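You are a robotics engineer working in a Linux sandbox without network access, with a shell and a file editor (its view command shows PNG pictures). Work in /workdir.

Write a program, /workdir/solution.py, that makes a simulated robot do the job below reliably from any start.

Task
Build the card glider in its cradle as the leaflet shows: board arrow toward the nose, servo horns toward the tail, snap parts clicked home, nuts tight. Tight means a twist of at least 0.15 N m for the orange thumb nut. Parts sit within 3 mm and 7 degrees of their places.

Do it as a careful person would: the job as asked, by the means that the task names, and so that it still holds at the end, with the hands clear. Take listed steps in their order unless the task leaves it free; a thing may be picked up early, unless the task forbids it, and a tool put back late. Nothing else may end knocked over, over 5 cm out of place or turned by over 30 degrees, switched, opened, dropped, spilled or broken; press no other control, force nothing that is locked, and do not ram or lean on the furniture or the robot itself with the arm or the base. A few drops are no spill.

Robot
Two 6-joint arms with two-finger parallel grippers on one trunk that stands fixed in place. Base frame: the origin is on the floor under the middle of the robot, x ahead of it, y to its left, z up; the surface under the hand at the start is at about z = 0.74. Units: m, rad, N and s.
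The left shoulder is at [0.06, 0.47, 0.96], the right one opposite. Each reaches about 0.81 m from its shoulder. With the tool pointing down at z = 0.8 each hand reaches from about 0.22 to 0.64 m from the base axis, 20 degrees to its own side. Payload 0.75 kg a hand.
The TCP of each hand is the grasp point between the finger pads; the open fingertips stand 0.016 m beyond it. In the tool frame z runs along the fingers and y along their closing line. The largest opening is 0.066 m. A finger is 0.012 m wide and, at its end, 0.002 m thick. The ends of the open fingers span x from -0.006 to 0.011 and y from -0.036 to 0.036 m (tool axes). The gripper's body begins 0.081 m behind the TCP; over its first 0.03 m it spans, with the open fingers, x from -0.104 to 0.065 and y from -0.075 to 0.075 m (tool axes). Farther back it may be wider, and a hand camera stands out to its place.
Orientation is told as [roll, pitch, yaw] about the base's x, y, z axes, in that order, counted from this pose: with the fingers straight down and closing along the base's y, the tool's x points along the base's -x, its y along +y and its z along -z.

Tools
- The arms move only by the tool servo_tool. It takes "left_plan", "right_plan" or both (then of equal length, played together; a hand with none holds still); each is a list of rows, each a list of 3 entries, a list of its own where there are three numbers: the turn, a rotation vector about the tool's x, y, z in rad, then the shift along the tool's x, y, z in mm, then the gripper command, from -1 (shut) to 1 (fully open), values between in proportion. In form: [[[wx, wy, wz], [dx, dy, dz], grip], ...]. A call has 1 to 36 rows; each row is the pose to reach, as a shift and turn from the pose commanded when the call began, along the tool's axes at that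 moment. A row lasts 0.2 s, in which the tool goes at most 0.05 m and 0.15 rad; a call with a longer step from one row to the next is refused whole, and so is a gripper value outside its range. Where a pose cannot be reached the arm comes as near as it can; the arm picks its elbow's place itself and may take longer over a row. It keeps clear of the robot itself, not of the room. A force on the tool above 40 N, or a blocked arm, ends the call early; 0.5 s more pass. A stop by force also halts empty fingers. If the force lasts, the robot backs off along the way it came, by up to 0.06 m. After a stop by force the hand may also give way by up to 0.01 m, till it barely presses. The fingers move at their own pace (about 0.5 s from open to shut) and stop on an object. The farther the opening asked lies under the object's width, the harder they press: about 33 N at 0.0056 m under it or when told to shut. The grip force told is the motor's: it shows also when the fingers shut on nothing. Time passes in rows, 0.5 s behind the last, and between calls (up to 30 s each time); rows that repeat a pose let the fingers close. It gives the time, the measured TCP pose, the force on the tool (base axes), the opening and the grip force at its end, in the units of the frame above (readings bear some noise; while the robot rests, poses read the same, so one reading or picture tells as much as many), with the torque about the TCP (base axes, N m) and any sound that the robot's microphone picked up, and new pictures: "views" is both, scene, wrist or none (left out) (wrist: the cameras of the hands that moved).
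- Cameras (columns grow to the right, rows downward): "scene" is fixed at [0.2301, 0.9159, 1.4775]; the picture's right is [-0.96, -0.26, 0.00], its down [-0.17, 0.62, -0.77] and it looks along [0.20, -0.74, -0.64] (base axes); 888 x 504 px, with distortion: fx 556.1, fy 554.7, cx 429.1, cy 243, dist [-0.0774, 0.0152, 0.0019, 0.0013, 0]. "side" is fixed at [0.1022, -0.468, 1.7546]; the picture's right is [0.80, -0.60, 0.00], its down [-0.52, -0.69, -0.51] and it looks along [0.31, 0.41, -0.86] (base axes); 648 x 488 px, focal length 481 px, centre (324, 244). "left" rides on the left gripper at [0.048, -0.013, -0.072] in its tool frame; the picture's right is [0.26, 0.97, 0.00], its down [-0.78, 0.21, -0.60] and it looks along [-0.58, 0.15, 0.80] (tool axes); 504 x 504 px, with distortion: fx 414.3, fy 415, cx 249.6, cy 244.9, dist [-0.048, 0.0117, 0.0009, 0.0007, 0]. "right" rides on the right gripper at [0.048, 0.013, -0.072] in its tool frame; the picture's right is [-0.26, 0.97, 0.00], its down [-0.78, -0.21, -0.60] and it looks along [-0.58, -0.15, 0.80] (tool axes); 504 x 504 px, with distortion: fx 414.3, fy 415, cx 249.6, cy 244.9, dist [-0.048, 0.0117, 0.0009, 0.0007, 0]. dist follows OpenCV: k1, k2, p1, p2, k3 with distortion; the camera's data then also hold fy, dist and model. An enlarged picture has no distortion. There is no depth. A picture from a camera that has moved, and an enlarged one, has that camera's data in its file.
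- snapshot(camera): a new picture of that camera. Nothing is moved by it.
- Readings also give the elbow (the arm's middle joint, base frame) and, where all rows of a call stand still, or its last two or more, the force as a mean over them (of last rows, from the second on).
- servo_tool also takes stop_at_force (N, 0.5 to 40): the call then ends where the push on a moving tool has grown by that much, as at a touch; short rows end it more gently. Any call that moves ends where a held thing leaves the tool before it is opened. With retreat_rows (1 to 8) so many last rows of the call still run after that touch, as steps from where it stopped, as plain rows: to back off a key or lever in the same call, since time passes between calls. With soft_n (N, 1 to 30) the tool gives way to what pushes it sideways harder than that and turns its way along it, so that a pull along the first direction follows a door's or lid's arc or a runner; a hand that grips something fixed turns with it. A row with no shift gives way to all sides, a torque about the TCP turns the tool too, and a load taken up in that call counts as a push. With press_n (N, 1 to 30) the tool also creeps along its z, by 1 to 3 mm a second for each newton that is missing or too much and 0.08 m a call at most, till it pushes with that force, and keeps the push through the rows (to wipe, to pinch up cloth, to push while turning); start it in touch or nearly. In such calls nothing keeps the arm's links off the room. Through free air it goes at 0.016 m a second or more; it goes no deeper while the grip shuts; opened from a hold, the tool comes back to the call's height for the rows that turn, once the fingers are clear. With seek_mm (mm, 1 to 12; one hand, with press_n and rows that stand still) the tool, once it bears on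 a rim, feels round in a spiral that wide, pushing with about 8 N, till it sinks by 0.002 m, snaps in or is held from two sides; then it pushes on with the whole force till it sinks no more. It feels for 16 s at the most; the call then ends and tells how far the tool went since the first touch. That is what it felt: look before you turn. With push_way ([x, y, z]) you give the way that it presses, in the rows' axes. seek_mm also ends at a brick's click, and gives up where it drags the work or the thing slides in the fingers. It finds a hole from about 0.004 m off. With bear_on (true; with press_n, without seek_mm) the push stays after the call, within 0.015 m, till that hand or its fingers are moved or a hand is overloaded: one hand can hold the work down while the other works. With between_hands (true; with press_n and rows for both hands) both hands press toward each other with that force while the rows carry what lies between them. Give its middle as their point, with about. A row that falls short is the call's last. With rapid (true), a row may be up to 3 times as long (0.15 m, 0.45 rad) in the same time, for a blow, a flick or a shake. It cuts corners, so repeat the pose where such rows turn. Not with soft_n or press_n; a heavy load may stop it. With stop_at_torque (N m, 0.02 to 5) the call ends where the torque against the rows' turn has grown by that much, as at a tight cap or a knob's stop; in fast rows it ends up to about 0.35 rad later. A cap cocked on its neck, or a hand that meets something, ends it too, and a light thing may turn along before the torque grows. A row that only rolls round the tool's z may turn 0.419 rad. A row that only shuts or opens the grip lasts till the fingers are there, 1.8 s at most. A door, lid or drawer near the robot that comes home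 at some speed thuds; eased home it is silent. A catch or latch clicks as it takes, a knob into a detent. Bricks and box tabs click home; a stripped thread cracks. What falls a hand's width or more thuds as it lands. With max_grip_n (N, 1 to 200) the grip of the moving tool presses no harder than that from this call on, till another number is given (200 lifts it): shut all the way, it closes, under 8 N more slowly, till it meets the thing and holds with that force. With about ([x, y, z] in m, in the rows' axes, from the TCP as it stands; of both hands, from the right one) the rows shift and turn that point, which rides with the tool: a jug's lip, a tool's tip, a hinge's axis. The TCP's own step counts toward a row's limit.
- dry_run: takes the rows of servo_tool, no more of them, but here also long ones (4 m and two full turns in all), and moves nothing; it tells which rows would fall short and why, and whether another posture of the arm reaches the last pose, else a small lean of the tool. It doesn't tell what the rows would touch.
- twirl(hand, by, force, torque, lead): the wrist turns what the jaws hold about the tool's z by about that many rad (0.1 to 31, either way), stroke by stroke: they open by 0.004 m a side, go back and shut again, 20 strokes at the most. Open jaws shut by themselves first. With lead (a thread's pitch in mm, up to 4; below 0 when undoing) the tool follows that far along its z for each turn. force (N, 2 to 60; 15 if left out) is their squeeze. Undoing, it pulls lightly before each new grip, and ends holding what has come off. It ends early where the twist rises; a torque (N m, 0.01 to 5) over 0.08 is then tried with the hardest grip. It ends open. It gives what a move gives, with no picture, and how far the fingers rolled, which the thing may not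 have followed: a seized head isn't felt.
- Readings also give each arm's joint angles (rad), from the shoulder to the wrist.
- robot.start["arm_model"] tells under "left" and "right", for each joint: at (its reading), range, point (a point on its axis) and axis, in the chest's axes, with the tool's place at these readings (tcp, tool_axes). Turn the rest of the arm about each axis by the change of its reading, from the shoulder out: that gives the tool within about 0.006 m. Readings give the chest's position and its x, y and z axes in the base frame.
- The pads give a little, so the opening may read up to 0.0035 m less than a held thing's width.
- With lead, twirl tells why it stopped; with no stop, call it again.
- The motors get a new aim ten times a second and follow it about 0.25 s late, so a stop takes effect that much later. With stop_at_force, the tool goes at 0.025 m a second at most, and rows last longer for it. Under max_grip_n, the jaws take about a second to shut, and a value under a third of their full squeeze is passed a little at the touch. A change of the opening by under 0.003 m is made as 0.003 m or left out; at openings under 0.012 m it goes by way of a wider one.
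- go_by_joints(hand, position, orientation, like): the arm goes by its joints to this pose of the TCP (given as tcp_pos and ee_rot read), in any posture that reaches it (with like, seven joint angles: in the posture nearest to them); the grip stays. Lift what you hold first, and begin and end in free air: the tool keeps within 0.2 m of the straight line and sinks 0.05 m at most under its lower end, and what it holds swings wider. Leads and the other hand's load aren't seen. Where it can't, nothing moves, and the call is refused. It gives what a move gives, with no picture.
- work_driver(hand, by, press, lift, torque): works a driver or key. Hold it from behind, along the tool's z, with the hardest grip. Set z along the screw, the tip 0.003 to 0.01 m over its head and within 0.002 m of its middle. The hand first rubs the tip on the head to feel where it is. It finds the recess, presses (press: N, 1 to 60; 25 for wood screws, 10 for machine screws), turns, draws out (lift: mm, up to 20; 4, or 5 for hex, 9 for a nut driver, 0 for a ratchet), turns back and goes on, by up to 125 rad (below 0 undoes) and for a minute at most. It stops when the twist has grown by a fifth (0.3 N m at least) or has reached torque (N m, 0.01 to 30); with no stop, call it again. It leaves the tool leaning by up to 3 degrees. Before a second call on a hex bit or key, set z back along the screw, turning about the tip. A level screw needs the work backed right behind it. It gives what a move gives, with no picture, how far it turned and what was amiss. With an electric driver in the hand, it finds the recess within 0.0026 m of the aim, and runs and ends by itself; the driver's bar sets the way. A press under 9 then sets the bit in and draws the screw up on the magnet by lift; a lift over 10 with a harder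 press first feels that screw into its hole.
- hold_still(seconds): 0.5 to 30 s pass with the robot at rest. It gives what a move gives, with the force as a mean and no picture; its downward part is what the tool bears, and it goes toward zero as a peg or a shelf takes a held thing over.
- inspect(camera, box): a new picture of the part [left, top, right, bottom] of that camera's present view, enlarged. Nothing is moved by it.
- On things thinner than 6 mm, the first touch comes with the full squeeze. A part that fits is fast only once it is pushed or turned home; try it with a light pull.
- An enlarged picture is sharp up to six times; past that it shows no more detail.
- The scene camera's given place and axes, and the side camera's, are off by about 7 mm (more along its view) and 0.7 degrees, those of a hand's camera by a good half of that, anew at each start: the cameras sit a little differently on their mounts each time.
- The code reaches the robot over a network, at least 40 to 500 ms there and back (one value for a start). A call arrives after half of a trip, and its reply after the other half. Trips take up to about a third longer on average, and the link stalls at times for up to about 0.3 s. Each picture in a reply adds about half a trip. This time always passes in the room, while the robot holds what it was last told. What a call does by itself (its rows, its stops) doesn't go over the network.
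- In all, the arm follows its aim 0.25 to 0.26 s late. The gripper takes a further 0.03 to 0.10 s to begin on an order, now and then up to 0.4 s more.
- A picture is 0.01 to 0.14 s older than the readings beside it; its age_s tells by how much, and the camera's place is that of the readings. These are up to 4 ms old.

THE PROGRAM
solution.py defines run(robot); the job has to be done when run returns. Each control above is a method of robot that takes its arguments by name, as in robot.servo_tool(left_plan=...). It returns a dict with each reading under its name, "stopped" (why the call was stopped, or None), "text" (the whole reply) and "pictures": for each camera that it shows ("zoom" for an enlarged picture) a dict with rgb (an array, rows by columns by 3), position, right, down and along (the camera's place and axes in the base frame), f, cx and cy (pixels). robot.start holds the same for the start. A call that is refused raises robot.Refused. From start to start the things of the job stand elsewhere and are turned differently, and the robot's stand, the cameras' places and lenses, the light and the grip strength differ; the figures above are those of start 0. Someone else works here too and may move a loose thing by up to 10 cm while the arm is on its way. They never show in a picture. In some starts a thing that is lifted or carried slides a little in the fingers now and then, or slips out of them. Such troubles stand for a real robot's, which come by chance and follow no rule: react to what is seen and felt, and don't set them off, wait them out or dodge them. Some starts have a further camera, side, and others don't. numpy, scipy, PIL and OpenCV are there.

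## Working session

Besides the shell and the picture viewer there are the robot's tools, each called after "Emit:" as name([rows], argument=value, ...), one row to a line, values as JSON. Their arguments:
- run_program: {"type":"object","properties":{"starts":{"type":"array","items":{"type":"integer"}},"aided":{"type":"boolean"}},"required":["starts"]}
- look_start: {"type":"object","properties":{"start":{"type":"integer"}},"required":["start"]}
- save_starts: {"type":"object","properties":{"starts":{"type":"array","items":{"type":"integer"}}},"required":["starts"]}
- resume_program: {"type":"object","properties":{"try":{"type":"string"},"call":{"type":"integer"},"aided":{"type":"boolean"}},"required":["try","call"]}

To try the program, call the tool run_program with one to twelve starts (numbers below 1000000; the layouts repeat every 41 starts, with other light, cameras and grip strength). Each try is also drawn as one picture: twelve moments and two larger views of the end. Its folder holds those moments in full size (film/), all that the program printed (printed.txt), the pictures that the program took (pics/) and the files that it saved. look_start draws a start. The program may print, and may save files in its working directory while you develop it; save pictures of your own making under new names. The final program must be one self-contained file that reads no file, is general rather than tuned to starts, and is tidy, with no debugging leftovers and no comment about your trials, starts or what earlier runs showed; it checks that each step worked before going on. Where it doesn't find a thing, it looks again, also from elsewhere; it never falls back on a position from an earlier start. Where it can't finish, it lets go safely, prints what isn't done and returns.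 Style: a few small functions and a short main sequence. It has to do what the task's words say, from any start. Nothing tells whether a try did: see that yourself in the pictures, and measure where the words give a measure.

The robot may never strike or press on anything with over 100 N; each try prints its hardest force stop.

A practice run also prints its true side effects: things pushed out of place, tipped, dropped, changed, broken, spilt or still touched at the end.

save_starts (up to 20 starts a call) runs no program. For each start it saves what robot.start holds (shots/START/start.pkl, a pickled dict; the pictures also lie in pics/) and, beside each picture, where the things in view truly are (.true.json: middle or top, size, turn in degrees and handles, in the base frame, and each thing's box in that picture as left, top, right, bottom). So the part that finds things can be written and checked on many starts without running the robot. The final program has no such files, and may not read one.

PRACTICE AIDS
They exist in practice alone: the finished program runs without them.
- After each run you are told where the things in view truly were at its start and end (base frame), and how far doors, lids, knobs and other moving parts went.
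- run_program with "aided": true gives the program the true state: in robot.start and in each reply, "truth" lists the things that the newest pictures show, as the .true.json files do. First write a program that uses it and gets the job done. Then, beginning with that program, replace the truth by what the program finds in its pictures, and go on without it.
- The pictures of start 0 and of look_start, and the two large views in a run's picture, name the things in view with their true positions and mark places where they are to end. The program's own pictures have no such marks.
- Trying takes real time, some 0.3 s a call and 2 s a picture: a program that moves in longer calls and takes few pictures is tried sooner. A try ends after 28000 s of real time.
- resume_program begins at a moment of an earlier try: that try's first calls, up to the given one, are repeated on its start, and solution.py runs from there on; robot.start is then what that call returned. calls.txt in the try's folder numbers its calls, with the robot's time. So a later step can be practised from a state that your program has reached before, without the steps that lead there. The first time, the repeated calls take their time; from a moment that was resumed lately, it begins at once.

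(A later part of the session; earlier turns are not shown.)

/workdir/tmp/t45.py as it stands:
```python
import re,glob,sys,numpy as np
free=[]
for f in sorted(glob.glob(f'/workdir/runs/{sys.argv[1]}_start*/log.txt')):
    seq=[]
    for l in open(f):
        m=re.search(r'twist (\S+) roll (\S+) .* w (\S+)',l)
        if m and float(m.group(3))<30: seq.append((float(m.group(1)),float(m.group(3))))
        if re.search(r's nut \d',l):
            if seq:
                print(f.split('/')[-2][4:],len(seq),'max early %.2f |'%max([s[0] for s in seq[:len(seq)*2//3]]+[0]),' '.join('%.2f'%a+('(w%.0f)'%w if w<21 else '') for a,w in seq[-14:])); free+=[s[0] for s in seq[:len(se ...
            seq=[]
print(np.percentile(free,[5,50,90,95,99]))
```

```bash
cd /workdir; cat src/10_nut.py; cat dev/m_t.py; timeout 100 python tmp/t45.py 026 | cut -c1-250
```

```text
# ---------------------------------------------------------------- tightening a nut

NUT_POINT, NUT_OPENING = np.array([0, 0, 10.0]), 40.0
SEATED_TWIST, TIGHT_TWIST = 0.16, 0.3


def nut_grip(arm, nut):
    """The tool pose for turning a nut, as upright as the arm's reach allows."""
    heading = np.arctan2(*(nut[:3, 3] - arm.shoulder)[1::-1])
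    tools = [shift(*carry(nut, (0, 0, 14))) @ spin(z=heading) @ spin(y=-lean * DEG) @ DOWN @ pose(-NUT_POINT) for lean in range(30)]
    return next((tool for tool in tools if arm.joints_for(tool)[2] > 0.73), tools[-1])


def stroke(arm, nut):
    """Joint angles that turn the fingers clockwise round a nut, as far as the waist and the wrist alone can."""
    start, free = arm.tool, np.eye(6)[[0, 3, 4, 5]]
    centre = np.r_[nut[:2, 3], carry(start, NUT_POINT)[2]]

    def miss(change, angle):
        tool, closing = arm.tool_at(arm.joints + change @ free), turn((0, 0, angle)) @ unit(start[:3, 1] * (1, 1, 0))
        return np.r_[(carry(tool, NUT_POINT) - centre) * (4, 4, 1), 30 * (tool[:3, 1] - closing)]

    steps = [least_squares(miss, (0, 0, 0, -angle), args=(angle,)) for angle in np.arange(91, -92, -7) * DEG]
    path = [arm.joints + step.x @ free for step in steps if norm(step.fun) < 1.7]
    if len(path) < 5:
        raise Trouble('the hand cannot turn the nut')


def swivel(arm, path):
    """Follows a piece of a stroke with shoulder and elbow still; gives the twist (N m) at its end, from the torque
    reading and from how far the last joint is held back."""
    arm.follow(np.where(np.isin(range(6), (1, 2)), arm.joints, path))
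    twist = (STIFFNESS[5] * (arm.aim - arm.joints)[5] / 1000 - arm.torque @ arm.tool[:3, 2]) / 2
    log('   twist', twist, 'roll %.0f' % (arm.joints[5] / DEG), 'miss', apart(arm.tool_at(path[-1]), arm.tool, NUT_POINT)[:3], 1000 * (arm.joints - path[-1])[1:3], 'w', arm.opening, DEV['last'][arm.side + '_force'], DEV['last'][arm.side + '_ft_torque'])  #D
    return twist


def run_down(arm, path):
    """One stroke with a light grip; tells whether the nut met resistance, or the fingers ride off it."""
    legs, width = np.array_split(path[1:], len(path) // 10 + 1), arm.opening
    return any(swivel(arm, leg) > SEATED_TWIST or arm.opening < width - 1.5 for leg in legs)


def pull_tight(arm, path):
    """The start of a stroke in small steps with a firm grip; tells whether the twist got high enough."""
    twists = [0.0, 0.0]
    for joints in np.vstack([np.linspace(a, b, 4)[1:] for a, b in zip(path[:5], path[1:])]):
        twists.append(swivel(arm, [joints]))
        if twists[-1] > TIGHT_TWIST or min(twists[-3:]) > 0.8 * TIGHT_TWIST:
            return True
    return False


def sight_nut(bench, arm, part):
    """The pose that a nut has when it is tight, and how far above that it is."""
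    picture = arm.look()
    seat, others = sight_seat(bench, picture, part.where), bench.around(picture, part)
    fit = Fit(picture, part.shape, seat @ shift(z=4), doubt((1, 1, 4), 0.5), others, (30, 12, 5))
    log('nut', fit.score, gap(seat, fit.where))  #D
    show(picture, [(part.shape, fit.where)], others, 'nut')  #D
    if fit.score < 0.4:
        bench.fitted.remove(part)
        raise Trouble('the nut is not on its stud')
    height = gap(seat, fit.where)[2]
    return fit.where @ shift(z=-height), height


def tighten(bench, part):
    """Runs a nut down its stud, stroke by stroke, and pulls it tight."""
    nut = bench.cradle @ part.where
    arm = min(bench.arms, key=lambda arm: norm(nut[:3, 3] - arm.shoulder))
    arm.grip = WIDEST
    travel(bench, arm, shift(z=45) @ nut_grip(arm, nut))
    nut, path, seated = sight_nut(bench, arm, part)[0], None, False
    arm.grip = NUT_OPENING
    for _ in range(70):
        if path is None or abs(arm.joints - path[0])[1:3].max() > 0.003:
            close_in(arm, nut_grip(arm, nut))
            arm.relax()
            path = stroke(arm, nut)
            log('stroke', arm.side, len(path), 'lean', np.arccos(-arm.tool[2, 2]) / DEG, apart(nut_grip(arm, nut), arm.tool, NUT_POINT))  #D
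        swivel(arm, path[:max(np.searchsorted(path[:, 5], arm.joints[5]), 1)][::-1])
        arm.set_grip(0, max_grip_n=25 if seated else 12)
        if abs(arm.opening - 22.5) > 3:
            raise Trouble('the fingers missed the nut')
        tight, seated = (pull_tight(arm, path), False) if seated else (False, run_down(arm, path))
        arm.relax()
        arm.set_grip(NUT_OPENING)
        if tight:
            arm.grip = WIDEST
            arm.follow(arm.line(shift(z=45) @ nut_grip(arm, nut)), 0.4)
            if sight_nut(bench, arm, part)[1] < 2.5:
                return
            break
    raise Trouble('the nut does not get tight')



def probe(bench, part, sign):
    nut = bench.cradle @ part.where
    arm = min(bench.arms, key=lambda arm: norm(nut[:3, 3] - arm.shoulder))
    arm.grip = WIDEST
    travel(bench, arm, shift(z=45) @ nut_grip(arm, nut))
    nut = sight_nut(bench, arm, part)[0]
    arm.grip = NUT_OPENING
    close_in(arm, nut_grip(arm, nut)); arm.relax(); path = stroke(arm, nut)
    mid = np.searchsorted(path[:, 5], arm.joints[5])
    seq = [arm.joints, *(path[mid + 1:mid + 7] if sign > 0 else path[:mid - 1][::-1][:5])]
    def yaw():
        r = arm.play([arm.aim], views='wrist'); ts = [t for t in r.get('truth', []) if 'nut' in t['name']]
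        t = min(ts, key=lambda t: norm(1000 * np.array(t['centre']) - nut[:3, 3]), default=None)
        return (t['yaw'], t['centre']) if t else None
    log('PROBE start', sign, yaw())
    arm.set_grip(0, max_grip_n=200)
    for joints in np.vstack([np.linspace(a, b, 4)[1:] for a, b in zip(seq, seq[1:])]):
        tw = swivel(arm, [joints]); log('PROBE', sign, tw, 'roll', arm.joints[5] / DEG, 'w', arm.opening, yaw())
        if abs(tw) > 0.9 or arm.opening < 19: break
    arm.relax(); arm.set_grip(NUT_OPENING); log('PROBE end', yaw()); arm.grip = WIDEST
    arm.follow(arm.line(shift(z=45) @ nut_grip(arm, nut)), 0.4)
_run2 = run
def run(robot):
    import traceback
    _run2(robot); b = DEV['bench']; nuts = [p for p in b.fitted if p.kind == 'nut']; n = int(os.getcwd().split('start')[-1].split('/')[0])
    if len(b.fitted) == 16 and n % 2 == 0:
        try:
            for p, sign in zip(nuts, (1, -1) if n % 4 else (-1, 1)): probe(b, p, sign)
            clear_hands(b)
        except Exception: log(traceback.format_exc())
start12 57 max early 0.10 | 0.03 0.04 0.04 0.02 0.15 0.17 -0.02 0.01 0.06 0.07 0.12 0.22 0.28 0.32
start12 41 max early 0.11 | 0.04 0.03 0.07 0.09 0.02 0.05 0.06 0.02 0.10 0.12 0.17 0.29 0.28 0.27
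start12 15 max early 0.00 | -0.20 -0.20 -0.16 -0.20 -0.18 -0.17 -0.19 -0.18 -0.15 -0.10 -0.14 -0.11 -0.09 -0.12
start14 100 max early 0.22 | 0.01 0.00 0.06 0.11 -0.02 -0.01 0.01 0.04 0.06 0.18 0.21 0.27 0.27 0.34
start14 47 max early 0.04 | -0.02 0.04 0.04 0.21 0.10 0.07 0.10 -0.01 -0.04 0.09 0.23 0.20 0.26 0.33
start14 12 max early 0.25 | 0.21 0.21 0.17 0.25 0.10 0.18 0.01 0.02 0.13 0.13 0.18 0.25
start15 73 max early 0.12 | 0.14 0.09(w21) 0.15 0.16 0.15 0.16 0.20 0.10 0.12 0.03 0.04 0.12 0.23 0.31
start15 39 max early 0.11 | 0.10 0.07 0.10 0.06 0.06 0.06 0.05 0.04 0.06 0.08 0.05 0.17 0.28 0.32
start16 61 max early 0.09 | 0.02 0.02 0.03 0.05 0.01 0.23 0.09 0.13 0.12 0.19 0.24 0.26 0.26 0.24
start16 41 max early 0.09 | 0.01 0.03 -0.01 0.08 0.02 -0.00 0.08 0.01 0.02 0.22 0.21 0.27 0.28 0.34
start16 15 max early 0.00 | -0.20 -0.18 -0.17 -0.18 -0.17 -0.12 -0.14 -0.04 -0.09 -0.07 -0.10 -0.07 -0.12 -0.04
start17 54 max early 0.10 | -0.03 0.06 0.09 0.02 0.01 0.06 0.02 0.19 0.07 0.15 0.23 0.28 0.26 0.30
start17 47 max early 0.10 | 0.10 0.06 0.12 0.19 0.16 0.17 0.12 0.12 0.07 -0.05 0.05 0.20 0.25 0.31
start18 65 max early 0.11 | 0.07 0.26 0.20 0.17 0.18 0.13 0.09 0.15 0.02 0.06 -0.03 0.12 0.21 0.31
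start18 41 max early 0.11 | 0.07 0.04 0.10 0.06 0.08 0.05 0.09 0.07 0.02 0.14 0.15(w20) 0.19 0.28 0.34
start18 18 max early 0.35 | 0.23 0.22 0.12 0.16 0.14 0.03 0.09 0.15 0.27 0.35 0.46 0.45 0.50 0.53
start19 50 max early 0.08 | 0.07 0.03 0.12 0.28 0.19 0.16 0.02 0.02 0.09 0.16 0.19 0.26 0.29 0.37
start19 42 max early 0.12 | 0.09 0.02 0.11 0.10 0.04 0.09 0.13 0.14 0.38(w17) 0.06 0.10 0.23 0.28 0.32
start2 49 max early 0.09 | 0.12 0.22 0.28 0.21 0.20 0.06 0.11 0.13 0.09 0.13 0.16 0.24 0.28 0.31
start2 39 max early 0.12 | 0.07 0.10 0.06 0.07 0.09 0.11 0.13 0.07 0.10 0.09 0.23 0.26 0.25 0.31
start2 18 max early 0.62 | 0.49 0.52 0.52 0.54 0.58 0.62 0.26 0.26 0.34 0.41 0.42 0.43 0.44 0.44
start20 64 max early 0.11 | 0.23 0.25 0.19 0.21 0.21 0.13 0.16 0.06 0.03 0.05 -0.04 0.11 0.24 0.31
start20 47 max early 0.12 | 0.04 0.01 0.04 0.24 0.14 0.11 0.11 0.09 0.02 0.10 0.22 0.26 0.30 0.31
start20 15 max early 0.00 | -0.10 -0.14 -0.07 -0.06 -0.08 -0.03 -0.19 -0.16 -0.20 -0.15 -0.19 -0.15 -0.10 -0.17
start21 39 max early 0.10 | 0.04 0.03 0.05 0.09 0.03 0.10 -0.01 0.05 0.06 0.07 0.06 0.04 0.05(w14) 0.34
start21 42 max early 0.13 | 0.10 0.08 0.02 -0.01 0.06 0.12 0.06 0.12 0.22(w20) -0.01 0.19 0.19 0.27 0.32
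start22 40 max early 0.12 | 0.05 0.07 0.06 0.08 0.11 0.09 0.05 0.03 0.05 0.10 0.21 0.26 0.25 0.28
start22 50 max early 0.16 | 0.16(w21) 0.06 0.03 0.01 0.15 0.18 0.20 0.18 0.25 0.25 0.20 0.29 0.24 0.31
start22 18 max early 0.56 | 0.46 0.48 0.55 0.55 0.54 0.51 0.56 0.52 0.49 0.42 0.18 0.26 0.14 0.21
[-0.03  0.05  0.1   0.15  0.52]
```

```bash
cd /workdir; grep -il crack runs/026_start*/*.txt; sed -n 88,165p runs/026_start7/log.txt | cut -c1-230
```

```text
  46 p018   162s   blob black [477.72 172.69] 1156.17 [('hatch', 0.47)]
  46 p018   162s swing left False 0 room 50.00 wanted 20 out False False
  48 p019   167s   blob black [242.28 230.  ] 816.58 [('hatch', 0.61)]
  48 p019   167s swing left False 0 room 39.65 wanted 20 out False False
  50 p020   172s   blob black [20.44 87.06] 355.88 [('hatch', 0.0)]
  50 p020   172s   blob black [195.82 452.67] 1196.14 [('hatch', 0.65)]
  50 p020   172s swing left False 0 room 38.54 wanted 20 out False False
  52 p021   177s   blob orange [  9.69 403.94] 553.62 [('nut', 0.64)]
  52 p021   177s LOOSE missing [] [('boom', array([  4.69, -30.62,  -0.1 , 178.87,   0.62]))]
  52 p021   177s CHECKPOINT board real 466 cpu 76
  52 p021   177s swing left False 0 room 38.16 wanted 20 out False False
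  54 p022   183s closely board 0.78 level [0.48 0.78 0.78 0.78] lean [0.54 0.78 0.78 0.78] [-0.14 0.66 -0.73 | -0.02 0.81 -0.02] up [-0.01  0.    1.  ] truth [  1.84 -10.74  -0.74  -0.65   0.36]
  54 p022   183s PLAN board | left w40 o66 c6.7 lean 30 at [640. 160.] | left w40 o54 c1.5 lean 30 at [459.  56.]
  54 p022   183s swing left False 0 room 36.13 wanted 20 out False False
  57 p023   196s again board 0.80 [0.30 -0.25 -0.87 | -0.30 -0.18 -0.05] 4.04
  57 p023   196s turned board 0.44 [-0.24 5.72 -0.56 | -0.70 -0.41 -0.12] 1.84
  60 p024   201s again board 0.82 [0.05 -0.03 0.45 | -0.11 -0.04 0.12] 4.72
  61 p024   204s    close 14 [0.87 0.91 0.63 | -0.03 -0.17 -0.13] [-17.3, 7.4, 4.7]
  62 p024   205s    close 14 [0.99 0.53 0.72 | 0.00 -0.27 -0.07] [-15.1, 5.2, 3.0]
  63 p024   207s    close 14 [1.69 0.22 0.75 | -0.04 -0.33 -0.05] [0.2, 1.2, 2.2]
  64 p024   208s    close 14 [0.59 -0.12 1.27 | 0.14 0.02 0.02] [-21.3, 7.4, 4.2]
  65 p024   210s    close 0 [0.68 -0.54 2.70 | -0.08 -0.10 -0.19] [-20.2, 7.8, 5.8]
  66 p024   212s    close 0 [1.46 -0.49 1.03 | -0.14 -0.22 -0.01] [-14.7, 5.6, 4.6]
  67 p024   213s    close 0 [1.19 -0.35 -0.12 | -0.05 -0.12 0.25] [-19.2, 6.7, 4.3]
  68 p024   215s    close 0 [1.17 -0.46 -0.22 | -0.05 -0.13 0.19] [-17.1, 6.0, 4.8]
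  69 p024   217s    close 0 [0.98 -0.45 -0.42 | -0.05 -0.13 0.19] [2.3, -0.8, 2.9]
  70 p024   218s    close 0 [0.67 -0.44 -0.97 | 0.06 -0.08 0.25] [4.6, -2.5, 2.0]
  71 p024   220s shut 39.40 40 [0.09 -0.39 1.16 | 0.21 -0.02 -0.17]
  73 p025   224s held board 0.34 623 [0.22 -0.08 0.44 | 1.84 -0.10 -1.91]
  73 p025   224s held board 0.76 576 [-8.28 -0.07 -4.50 | 1.88 -0.04 -1.99]
  73 p025   224s swing left False 70 room 34.71 wanted 20 out False True
  77 p026   239s cradle left 0.71 743 [-0.50 -0.04 0.18 | -0.18 0.07 -0.05] prior 2.05
  77 p026   239s base 0.73 797 [-0.01 -0.02 -0.01 | 0.10 -0.02 0.04] shifted 0.73 [-0.01 -0.02 -0.01 | 0.10 -0.02 0.04]
  77 p026   239s held board 0.69 574 [0.04 -0.05 0.07 | -0.19 -0.06 0.06]
  77 p026   239s OFF [0.93 -0.66 32.11 | 0.15 0.03 0.36]
  79 p027   245s cradle left 0.68 653 [0.08 0.06 0.32 | 0.15 0.01 -0.09] prior 1.89
  79 p027   245s base 0.67 770 [-0.01 0.01 -0.00 | -0.07 -0.03 0.02] shifted 0.67 [-0.01 0.01 -0.00 | -0.08 -0.03 0.02]
  79 p027   245s held board 0.73 575 [0.01 0.05 -0.05 | -0.07 -0.01 0.01]
  79 p027   245s OFF [-0.56 0.59 12.81 | -0.15 0.04 0.23]
  79 p027   245s CHECKPOINT lined up real 595 cpu 93
  79 p027   245s    lower [0.59 0.56 12.81 | 0.04 0.15 0.23] lead -8 [1.6, -2.8, 2.9]
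  80 p027   250s    lower [0.47 1.44 10.18 | 0.14 0.21 0.30] lead -7 [-1.0, 1.7, 4.2]
  81 p027   251s    lower [0.73 0.60 9.23 | 0.09 0.03 0.11] lead -10 [3.2, -4.5, 3.3]
  82 p027   253s    lower [0.50 0.76 8.82 | 0.04 0.14 0.08] lead -9 [2.1, -4.1, 2.6]
  83 p027   255s    lower [0.49 0.81 8.60 | 0.14 0.14 0.14] lead -11 [-0.2, 0.4, 2.8]
  84 p027   256s    lower [0.39 0.92 8.30 | 0.14 0.14 0.14] lead -11 [0.9, 0.1, 2.6]
  85 p027   258s    lower [-0.11 -0.28 7.94 | -0.11 0.24 -0.23] lead -7 [-0.1, -0.9, 3.9]
  86 p027   260s    lower [-0.45 -0.14 6.59 | -0.01 0.35 -0.17] lead -7 [-2.6, 3.3, 4.2]
  87 p027   261s    lower [0.23 -0.21 5.76 | -0.20 0.13 -0.04] lead -6 [-0.9, 1.4, 4.2]
  88 p027   263s    lower [0.57 -0.63 5.60 | -0.30 0.02 -0.10] lead -4 [0.7, -1.9, 3.6]
  89 p027   264s    lower [0.25 0.12 2.76 | -0.19 0.03 0.15] lead -7 [-1.6, 4.1, 3.9]
  90 p027   266s    lower [0.05 0.40 1.15 | -0.09 -0.02 0.21] lead -6 [-4.0, 4.7, 5.5]
  90 p027   266s HEIGHT board 1.15
  91 p027   268s    push 5 [459.6   56.34 774.17] [3.9, -5.2, 7.8]
  92 p027   270s    push 10 [459.26  56.17 773.9 ] [-0.3, 1.5, 13.6]
  93 p027   272s    >> servo_tool None heard: snap
  93 p027   272s    push 15 [459.13  56.29 772.92] [6.4, -7.6, 16.1]
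  98 p028   279s cradle left 0.65 1212 [-0.24 -0.22 -0.12 | 0.03 0.07 0.25] prior 1.81
  98 p028   279s base 0.69 1253 [-0.01 -0.02 -0.03 | 0.07 -0.05 0.05] shifted 0.69 [-0.01 -0.02 -0.03 | 0.08 -0.05 0.05]
  98 p028   279s FINAL board 0.77 0.77 [0.06 0.08 0.06 | 0.04 -0.07 1.12] [0.06 0.08 0.06 | 0.14 -0.02 1.15]
  98 p028   279s CHECKPOINT receiver real 652 cpu 96
  98 p028   279s swing left False 0 room 25.99 wanted 20 out False False
 100 p028   289s swing right False 0 room 38.58 wanted 20 out False False
 102 p029   294s cradle right 0.63 262 [-0.19 -0.30 -1.50 | 0.12 -0.07 0.13] prior 2.03
 102 p029   294s lettering [0.61 0.   0.   0.  ]
 102 p029   294s closely receiver 0.65 level [0.65 0.65 0.65 0.65] lean [0.65 0.65 0.65 0.65] [-0.22 0.38 -0.28 | 0.71 0.16 0.57] up [-0.    0.01  1.  ] truth [ -2.03 -11.84   0.22  -1.34   0.5 ]
 102 p029   294s again nose 0.85 [-0.50 -0.90 -1.58 | -0.22 0.12 0.21] 2.82
 102 p029   294s PLAN receiver
 102 p029   294s SLIDE receiver right [ 2.13 -5.38 13.78] [-11.   -19.05   0.  ] 48.00
 102 p029   294s swing right False 35 room 25.02 wanted 20 out False False
 105 p030   323s again receiver 0.62 [0.79 -1.08 0.65 | -0.05 0.06 0.22] 2.15
 107 p030   327s    down [0.77 0.18 8.60 | 0.07 -0.13 -0.04] [-19.5, -12.5, 5.2]
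 108 p030   329s    down [0.65 0.49 8.10 | 0.09 -0.11 0.01] [-10.6, -7.1, 6.9]
 109 p030   331s    down [1.25 1.03 7.37 | 0.30 -0.31 -0.01] [5.0, 3.6, 2.7]
 110 p030   332s    down [0.08 -1.06 2.50 | -0.48 0.11 -0.13] [-15.8, -11.3, 5.5]
 111 p030   334s    down [0.33 0.73 3.14 | 0.15 -0.06 -0.18] [1.0, -0.4, 2.5]
 112 p030   336s    down [0.44 1.46 3.43 | 0.44 -0.26 -0.02] [1.0, 0.9, 4.8]
 113 p030   337s    down [-0.85 0.95 -0.40 | -0.01 0.20 0.21] [-17.0, -11.6, 7.6]
```

```bash
cd /workdir; cat src/08_plan.py src/11_main.py
```

```text
# ---------------------------------------------------------------- choosing how to take a part

# The middle between the pads, the axis along which they close, the width there, how far the fingertips reach
# beyond the middle, and whether the hold suits fitting.
WING_HOLDS = [((0, 0, 6), 'x', 60, 3.5, True), ((0, 0, 7.5), 'y', 28, 3, False)]
HOLDS = {
    'board': [((0, 0, 6.5), 'x', 40, 3.5, True), *[((0, y, 6.5), 'x', 40, 3.5, False) for y in (17, -17)],
              *[((x, 0, 7), 'y', 48, 3.5, False) for x in (17.5, -17.5)]],
    'receiver': [((0, 0, 13.5), 'x', 20, 5, True), ((0, 0, 13.5), 'y', 34, 5, True),
                 *[((0, y, 15), 'x', 20, 3.5, False) for y in (12, -12)]],
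    'battery': [((0, 0, 14), 'x', 30, 5, True), ((0, 0, 14), 'y', 60, 5, True),
                *[((0, y, 14), 'x', 30, 5, False) for y in (18, -18)]],
    'boom': [((66, 0, 13), 'y', 28, 5, True), *[((x, 0, 13), 'y', 28, 5, False) for x in (20, -35)],
             *[((x, y, 11), 'z', 22, 4.5, False) for x in (5, -25, 45) for y in (9, -9)]],
    'servo': [((2, 0, 25), 'y', 13, 3.5, True), ((2, 0, 15), 'y', 13, 4, False), ((0, 0, 20), 'x', 38, 4, False)],
    'tailplane': [((0, 0, 7.5), 'y', 22, 3, True), ((0, 0, 6), 'x', 44, 3.5, True)],
    'fin': [((0, 0, 8), 'y', 18, 4, True), ((0, 0, 7.5), 'x', 44, 4, True), *[((0, y, 7), 'z', 14, 2.5, False) for y in (6, -6)]],
    'left wing': WING_HOLDS, 'right wing': WING_HOLDS,
    'nut': [((0, 0, 12), 'y', 24, 4, True)],
    'hatch': [((0, 0, 15), 'y', 14, 5, True), ((0, 0, 15), 'x', 44, 5, True)],
    'nose': [((-16, 0, 12), 'y', 56, 5, True), ((0, 0, 8), 'x', 59, 4.5, False)]}
CLOSING = {'x': spin(z=np.pi / 2), 'y': np.eye(4), 'z': spin(x=np.pi / 2)}
STAND_OFF, COST_OF_A_CARRY = 70, 7
# A hand may also come at a part turned or tilted by these angles; the fingers square the part up as they shut.
SKEWS = np.array(list(itertools.product((0, 12, -12, 24, -24), (0, 13, -13)))) * DEG
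SKEW_COSTS = SKEWS.any(1) + ((SKEWS / (0.25, 0.2)) ** 2).sum(1)


class Grasp:
    """A way to hold a part: `tool` is the tool's pose in the part's frame, `skewed` are its poses for the SKEWS."""

    def __init__(self, hold, flip, lean):
        middle, axis, self.width, depth, self.fits = hold
        face = np.pi / 2 * np.round(lean / (91 * DEG))
        hand = spin(y=lean - face) @ spin(z=flip) @ DOWN @ shift(z=depth - 3 * abs(np.sin(2 * lean))) @ inv(TIP)
        self.skewed = shift(*middle) @ CLOSING[axis] @ spin(y=face) @ [spin(z=yaw) @ spin(x=tilt) for yaw, tilt in SKEWS] @ hand
        self.tool, self.spans = self.skewed[0], self.width / np.cos(SKEWS[:, 0]) + abs(np.tan(SKEWS)) @ (22, 10)


@lru_cache(None)
def grasps(kind):
    return list(itertools.starmap(Grasp, itertools.product(HOLDS[kind], (0, np.pi), np.arange(-180, 180, 7.5) * DEG)))


def efforts(arm, tools):
    """The price of each tool pose, from the arm's strain, the lean, and whether it has been tried in vain."""
    prices, lean = np.full(len(tools), np.inf, np.float32), np.arccos(np.clip(-tools[:, 2, 2], -1, 1)) / DEG
    fair = lean < 62
    prices[fair] = arm.strain(tools[fair]) + (lean[fair] / 35) ** 2 + (tools[fair, 2, 1] / 0.6) ** 2
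    for tried in arm.tried:
        prices += 4 * ((norm(tools[:, :3, 3] - tried[:3, 3], axis=1) < 12) & ((tools * tried)[:, :3, :3].sum((1, 2)) > 2.9))
    return prices


def squint(arm, tools, target):
    """The price of having a target off the middle of the hand camera's view."""
    cameras = tools @ arm.mount()
    return 3 * (1 - (unit(target - cameras[:, :3, 3]) * cameras[:, :3, 2]).sum(1))


def crowding(room):
    return np.where(room < -1.5, np.inf, 1.5 * (1 - np.minimum(room, 1)) ** 2)


class Relief:
    """A coarse map of how high things stand on the table, for a first guess at the hand's room."""

    def __init__(self, things):
        heights = np.full((128, 160), TABLE_Z, np.float32)
        for shape, where in things:
            points = carry(where, shape.points)
            np.maximum.at(heights, self.cells(points), points[:, 2])
        self.heights = cv2.dilate(heights, np.ones((3, 3)))

    @staticmethod
    def cells(points):
        return np.clip(points[..., 0] // 10, 0, 127).astype(int), np.clip(points[..., 1] // 10 + 80, 0, 159).astype(int)

    def room(self, tools):
        points = tools[:, :3, :3] @ HAND_BODY.outline[::3].T + tools[:, :3, 3:]
        margins = 0.8 + 0.07 * (TIP[2, 3] - HAND_BODY.corners[:, 2])
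        over_table = (tools[:, 2, :3] @ HAND_BODY.corners.T + tools[:, 2, 3:] - TABLE_Z - margins).min(1)
        return np.minimum(over_table, (points[:, 2] - self.heights[self.cells(points.swapaxes(1, 2))]).min(1) - 8)


class Station:
    """A hand on a part where it takes the part up (with a `skew` number), stands it on the table or seats it."""

    def __init__(self, things, arm, grasp, where, price=0.0, skew=None, seating=False):
        self.arm, self.grasp, self.where, self.tool = arm, grasp, where, where @ grasp.skewed[skew or 0]
        body_as_read = (PLATFORM, self.tool @ inv(forward(arm.shoulder, arm.joints_for(self.tool))))
        self.things = [*things, body_as_read]
        self.above = shift(z=45) @ self.tool if seating else self.tool @ shift(z=-STAND_OFF)
        room, self.opening, needed = -np.inf, WIDEST, 1.0 if skew is None else 2.5
        for side in (needed + 0.6, 4.5, 7) if arm.strain(self.above) < np.inf else ():
            opening = min(grasp.spans[skew or 0] + 2 * side, WIDEST)
            wider = min(self.room(opening), (opening - grasp.spans[skew or 0]) / 2 - needed, 1)
            if wider < max(room, -1.5):
                break
            room, self.opening = wider, opening
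        self.cost = price + crowding(room)

    def room(self, opening):
        room = np.inf
        for share in (0, 0.2, 0.5):
            if room > -1.5:
                room = min(room, hand_room(self.things, pose(share * (self.above - self.tool)[:3, 3]) @ self.tool, opening))
        return room


def best_taking(things, arm, grasp, where, prices):
    """The cheapest station for taking a part up with a grasp, given the prices of its skews."""
    best = None
    for skew in np.argsort(prices):
        if best is None or prices[skew] < best.cost:
            station = Station(things, arm, grasp, where, prices[skew], skew)
            best = station if best is None or station.cost < best.cost else best
    return best


def ways_to_release(kind, rests):
    """The turns at which a part may be let go: upright, at these rests, or tilted toward them so far that it
    just falls upright."""
    turns = [np.eye(4)]
    for rest in rests:
        if rest[2, 2] < 0.7 and SHAPES[kind].poise(rest) < 25:
            axis = unit(np.cross(rest[2, :3], (0, 0, 1))) * DEG
            tipping = np.argmax(np.diff([SHAPES[kind].poise(spin(*angle * axis)) for angle in range(90)]) < 0)
            turns += [rest, spin(*7.5 * axis), spin(*min(tipping - 10, 43) * axis)]
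    return turns


def fallen(shape, where):
    """The pose in which a part comes to lie when it is let go on the table in one of these ways."""
    righting = unit(np.cross(where[:3, 2], (0, 0, 1))) * np.arccos(np.clip(where[2, 2], -1, 1)) * (where[2, 2] > 0.7)
    return lying(shape, carry(where, shape.balance), 0, pose(axes=turn(righting) @ where[:3, :3]))


def free_spots(bench, part, rests, spacing=70, ahead=1):
    """Poses at which a part may be let go on table that is free and stays so for `ahead` steps."""
    things = bench.things(part) + [(shadow(STEPS[:len(bench.fitted) + ahead]), bench.cradle)]
    places = np.array(list(itertools.product(range(250, 620, 20), range(-440, 560, 20), [TABLE_Z + 5])))
    room, chosen, spots = clearance(things, places), [], []
    for place in places[np.argsort(-room, kind='stable')[:(room > 28).sum()]]:
        if all(norm(place - other) > spacing for other in chosen):
            chosen.append(place)
    for rest, yaw in itertools.product(ways_to_release(part.kind, rests), range(0, 180 if part.kind in SYMMETRY else 360, 30)):
        where = lying(part.shape, (0, 0), yaw * DEG, rest)
        points = carry(where, part.shape.outline)[None] + np.array(chosen)[:, None] * (1, 1, 0)
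        room = clearance(things, points.reshape(-1, 3)).reshape(len(chosen), -1)
        room = np.min([room, points[..., 0] - 215, 640 - points[..., 1]], axis=(0, 2))
        spots += [shift(*place[:2]) @ where for place in np.array(chosen)[room > 18]]
    return spots


def present_rest(part):
    rests = [twin for rest in all_rests(part.kind) for twin in twins(part.kind, rest)]
    return max(rests, key=lambda rest: rest[2, :3] @ part.where[2, :3])


def best_route(costs, starts, ends):
    """The cheapest series of (taking, pose, hand) from a start to an end, given costs[taking, pose, hand]."""
    to_go, layers = np.where(ends, 0, np.inf).astype(np.float32), []
    while len(layers) < 4 and COST_OF_A_CARRY * (len(layers) + 1) < min([np.inf] + [total.min() for total, _, _ in layers]):
        leaving = costs[0] + to_go[:, None]
        taking = costs[1] + (leaving.min(0) + COST_OF_A_CARRY)
        to_go = taking.min(1)
        layers.append((to_go[:starts], leaving, taking))
    carries = np.argmin([total.min() for total, _, _ in layers]) + 1
    at, route = layers[carries - 1][0].argmin(), []
    for _, leaving, taking in layers[:carries][::-1] if layers[carries - 1][0][at] < np.inf else ():
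        hand = taking[at].argmin()
        route.append((1, at, hand))
        at = leaving[:, hand].argmin()
        route.append((0, at, hand))
    return route


def plan(bench, part, spots=(), seat=None, in_view=None):
    """The stations at which a part is in turn taken and let go on its way to a seat, if need be by way of spots
    on the table; without a seat, to a spot where it stands upright. Empty if there is no way."""
    things, every = bench.things(part), grasps(part.kind)
    starts, seats = twins(part.kind, part.where), [] if seat is None else twins(part.kind, seat)
    poses = np.array([[*starts, *seats, *spots], [*starts, *seats, *(fallen(part.shape, spot) for spot in spots)]])
    roles = np.repeat(['start', 'seat', 'spot'], [len(starts), len(seats), len(spots)])
    hands, skewed = list(itertools.product(bench.arms, every)), np.array([grasp.skewed for grasp in every])
    distinct, index = np.unique(poses.reshape(-1, 4, 4).round(4), axis=0, return_inverse=True)
    index, relief, known = index.reshape(2, -1), Relief(things), {}
    unfit = np.array([not grasp.fits for _, grasp in hands])
    prices = np.array([np.hstack([efforts(arm, where @ skewed[:, 0]) for arm in bench.arms]) + 0.3 * unfit for where in distinct])
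    by_skew = [np.hstack([efforts(arm, where @ skewed.reshape(-1, 4, 4)) for arm in bench.arms]).reshape(len(hands), -1)
               + SKEW_COSTS + 0.3 * unfit[:, None] for where in starts]
    prices[index[1, roles == 'start']] = np.min(by_skew, 2)
    for i in index[0, roles == 'seat']:
        prices[i] = 2 * prices[i] + np.hstack([squint(arm, distinct[i] @ skewed[:, 0], in_view) for arm in bench.arms])
        prices[i, unfit] = np.inf
    useful = np.flatnonzero((prices < np.inf).sum(0) > 1)
    costs, falls = prices[:, useful], np.float32(5 * norm(poses[0, :, 2, :3] - poses[1, :, 2, :3], axis=1))
    for i in np.unique(index[:, roles == 'spot']):
        possible = costs[i] < np.inf
        costs[i, possible] += crowding(relief.room(distinct[i] @ skewed[useful[possible] % len(every), 0]))
    costs = np.array([costs[index[0]] + falls[:, None], costs[index[1]]])
    costs[0, roles == 'start'], costs[1, roles == 'seat'] = np.inf, np.inf
    while len(useful):
        route = best_route(costs, len(starts), roles == 'seat' if seats else (roles == 'spot') & (poses[1, :, 2, 2] > 0.9))
        if all(key in known for key in route):
            return [known[key] for key in route]
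        for key in set(route) - set(known):
            taking, i, hand = *key[:2], useful[key[2]]
            price = prices[index[taking, i], hand] + (0 if taking else falls[i])
            known[key] = (best_taking(things, *hands[hand], starts[i], by_skew[i][hand]) if roles[i] == 'start' else
                          Station(things, *hands[hand], poses[taking, i], price, 0 if taking else None, roles[i] == 'seat'))
            costs[key] = known[key].cost
    return []


def total_cost(stations):
    return sum(station.cost + COST_OF_A_CARRY / 2 for station in stations) or np.inf


def plan_to_seat(bench, part, seat, in_view):
    """Goes straight to the seat where that is easy, else by way of the table."""
    direct = plan(bench, part, (), seat, in_view)
    if total_cost(direct) < 2 * COST_OF_A_CARRY + 2:
        return direct
    stations = plan(bench, part, free_spots(bench, part, [present_rest(part)]), seat, in_view)
    if stations:
        return stations
    spots = free_spots(bench, part, all_rests(part.kind)) if part.where[2, 2] < 0.8 else free_spots(bench, part, [], 38)
    return plan(bench, part, spots, seat, in_view)


def flats(part):
    """Points on level faces of a part, near its centre of mass and well inside their edges."""
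    eye = carry(part.where, part.shape.balance) + (0, 0, 2000)
    rays = unit(np.insert(pixel_grid((-20, -20), (20, 20), 4), 2, -2000, axis=2))
    distances = trace([(part.shape, part.where)], eye, rays.reshape(-1, 3))[0].reshape(rays.shape[:2])
    uneven = cv2.morphologyEx(distances, cv2.MORPH_GRADIENT, np.ones((3, 3)))
    return (eye + rays * distances[..., None])[(uneven < 2) & (distances < FAR)]


def touches(bench, part):
    """For points on top of a part, the easiest (price, point, arm, tool) that sets shut fingertips there."""
    things, tips = bench.things(), finger(0)[0][:4] * (1, 0, 1)
    for arm, point in itertools.product(bench.arms, flats(part)):
        heading = np.arctan2(*(point - arm.shoulder)[1::-1])
        tools = np.array([spin(z=heading + aside * DEG) @ spin(y=-lean * DEG) @ DOWN @ spin(z=roll) for aside, lean, roll in
                          itertools.product((0, 10, -10, 25, -25), range(10, 56, 2), (0, np.pi))])
        tools[:, :3, 3] = [point - min(carry(tool, tips), key=lambda tip: tip[2]) for tool in tools]
        prices = efforts(arm, tools)
        prices, tool = min(((prices[i] + crowding(hand_room(things, shift(z=2.5) @ tools[i], 0)), tools[i])
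                            for i in np.argsort(prices)[:6]), key=lambda entry: entry[0])
        yield prices + norm(point[:2] - part.middle[:2]) / 10, point, arm, tool


def slides(bench, part):
    """The (price, shift, arm, first and last tool pose) with which fingertips on a part may draw it along the table."""
    things, points = bench.things(part), carry(part.where, part.shape.points)
    usable = sorted((touch for touch in touches(bench, part) if touch[0] < np.inf), key=lambda touch: touch[0])
    for heading, length in itertools.product(range(0, 360, 20), (22, 50)):
        way = turn((0, 0, heading * DEG))[:, 0]
        rooms = [clearance(things, points + share * length * way).min() for share in (0, 0.1, 0.3, 0.6, 1)]
        for price, point, arm, tool in usable if min(rooms) > min(rooms[0], 4) - 1 else ():
            bearing = point + (0.6 * way - (0, 0, 0.5)) * (point[2] - TABLE_Z)
            tipping = max(clearance([(part.shape, part.where)], bearing[None])[0] + 1, 0)
            end = min((pose(point + length * way) @ spin(*share * np.cross(tool[:3, 2], (0, 0, -1))) @ pose(-point) @ tool
                       for share in (0, 0.05, 0.1, 0.2)), key=arm.strain)
            if tipping < 4 and arm.strain(end) < np.inf and hand_room(things, end, 0) > -1:
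                yield price + tipping, length * way, arm, tool, end
                break


def plan_to_slide(bench, part):
    """The slide after which a part is easiest to take, or at least nearest to a shoulder."""
    here, spots = part.where, free_spots(bench, part, [], 200)

    def outlook(slide):
        part.where = pose(slide[1]) @ here
        cost = min(total_cost(plan(bench, part, spots)), 40) + min(norm(part.middle - arm.shoulder) for arm in bench.arms) / 20
        part.where = here
        return slide[0] + cost

    best = min(slides(bench, part), key=outlook, default=None)
    if best is None:
        raise Trouble(f'the {part.kind} is out of reach')
    return best[1:]


# ---------------------------------------------------------------- the job


def search(bench, sides, enough):
    """Looks over the whole table, from one side after another, until enough() holds."""
    for side in sides:
        pictures = [picture for arm in bench.arms if not enough() for picture in survey(bench, arm, side)]
        for picture in pictures:
            if not enough():
                sight_strays(bench, picture)


def recover(bench):
    """After a mishap: lifts the working hand clear, puts down what it holds and looks around for what is lost."""
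    for arm in bench.arms:
        if arm.parked:
            continue
        place = np.r_[arm.tool[:2, 3], TABLE_Z]
        if arm.held:
            arm.follow(arm.line(shift(z=25) @ arm.tool), 0.4)
            put_away(bench, arm)
        elif arm.tool[2, 3] < TABLE_Z + 110:
            arm.grip = max(arm.grip, min(arm.opening + 10, WIDEST))
            arm.follow([way_out(bench.things(), arm, arm.joints, 45)], 0.4)
        arm.grip = WIDEST
        for side in (0, 60, -60):
            if bench.missing():
                for part in bench.loose:
                    part.score = min(part.score, 0.5 + norm(part.middle - place) / 800)
                picture = view(bench, [arm], place, 330, side)
                sight_parts(bench, picture)
                sight_strays(bench, picture)


def persist(bench, tries, action, *arguments):
    """Does an action, and starts it over after each mishap."""
    for left in reversed(range(tries)):
        try:
            if left < tries - 1:
                recover(bench)
            return action(bench, *arguments)
        except (Trouble, bench.robot.Refused) as trouble:
            log('TROUBLE', trouble)  #D
            checkpoint(bench, 'trouble')  #D
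            if not left:
                raise Trouble(str(trouble)) from trouble


def make_room(bench, step):
    """Moves the loose parts away that the part of this step would overhang."""
    shade = [(shadow([step]), bench.cradle)]
    for part in list(bench.loose):
        if part.kind != step[0] and clearance(shade, carry(part.where, part.shape.points)).min() < 12:
            inspect(bench, part)
            stations = plan(bench, part, free_spots(bench, part, [present_rest(part)], ahead=len(STEPS)))
            log('ROOM', part.kind, *['| %s w%d o%d c%.1f lean %.0f at %s' % (s.arm.side, s.grasp.width, s.opening, s.cost, np.arccos(-s.tool[2, 2]) / DEG, s.where[:2, 3].round()) for s in stations])  #D
            if stations:
                take(bench, part, stations[0])
                set_down(bench, stations[1])


def choose(bench, kind, seat):
    """A loose part of this kind, freshly looked at, and its stations on the way to the seat, if it has any."""
    def candidates():
        return [part for part in bench.loose if part.kind == kind]

    search(bench, (0, 50, -50), candidates)
    parts, in_view = candidates(), carry(bench.cradle, joined(base_of(bench, seat)).middle)
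    if len(parts) > 1:
        parts.sort(key=lambda part: total_cost(plan(bench, part, (), bench.cradle @ seat, in_view)))
    for part in parts:
        inspect(bench, part)
        stations = plan_to_seat(bench, part, bench.cradle @ seat, in_view)
        log('PLAN', kind, *['| %s w%d o%d c%.1f lean %.0f at %s' % (s.arm.side, s.grasp.width, s.opening, s.cost, np.arccos(-s.tool[2, 2]) / DEG, s.where[:2, 3].round()) for s in stations])  #D
        if stations:
            return part, stations
    if not parts:
        raise Trouble(f'no {kind} is to be seen')
    return parts[0], []


def fit(bench, kind, place):
    """Brings a part to its seat, if need be by way of the table."""
    for _ in range(8):
        part, stations = choose(bench, kind, shift(*place))
        if not stations:
            slide(bench, part)
            continue
        seat = inv(bench.cradle) @ stations[-1].where
        take(bench, part, stations[0])
        if len(stations) == 2:
            put_in(bench, stations[1], seat)
            return check_seated(bench, stations[1].arm, part, seat)
        set_down(bench, stations[1])
        checkpoint(bench, 'set down')  #D
    raise Trouble(f'the {kind} cannot be brought to its seat')


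def do_step(bench, number):
    if len(bench.fitted) == number:
        make_room(bench, STEPS[number])
        fit(bench, *STEPS[number])
    if STEPS[number][0] == 'nut':
        tighten(bench, bench.fitted[-1])
    for arm in bench.arms:
        arm.tried.clear()


def get_bearings(bench):
    bench.calibration.reset()
    bench.cradle_found, bench.leaflet = False, None
    for arm in bench.arms:
        calibrate(bench, arm)


def get_ready(bench):
    persist(bench, 3, get_bearings)
    for arm in reversed(bench.arms):
        persist(bench, 2, survey, arm)
    persist(bench, 2, search, (45, -45), lambda: not bench.missing())
    log('LOOSE', 'missing', bench.missing(), [(p.kind, truth_error(p, DEV['all'])) for p in bench.loose if truth_error(p, DEV['all']) is not None and abs(truth_error(p, DEV['all'])).max() > 12])  #D


def clear_hands(bench):
    for arm in bench.arms:
        if arm.held:
            put_away(bench, arm)
        park(bench, arm)


def run(robot):
    bench, done = Bench(robot), 0
    try:
        get_ready(bench)
        for number in range(len(STEPS)):
            checkpoint(bench, STEPS[number][0])  #D
            persist(bench, 7, do_step, number)
            done += 1
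    except Trouble as trouble:
        print(f'Stopped: {trouble}.')
    try:
        persist(bench, 3, clear_hands)
    except Trouble as trouble:
        print(f'The hands could not be cleared: {trouble}.')
    print('Not done: ' + ', '.join(kind for kind, _ in STEPS[done:]) if done < len(STEPS) else 'The glider is built.')
```

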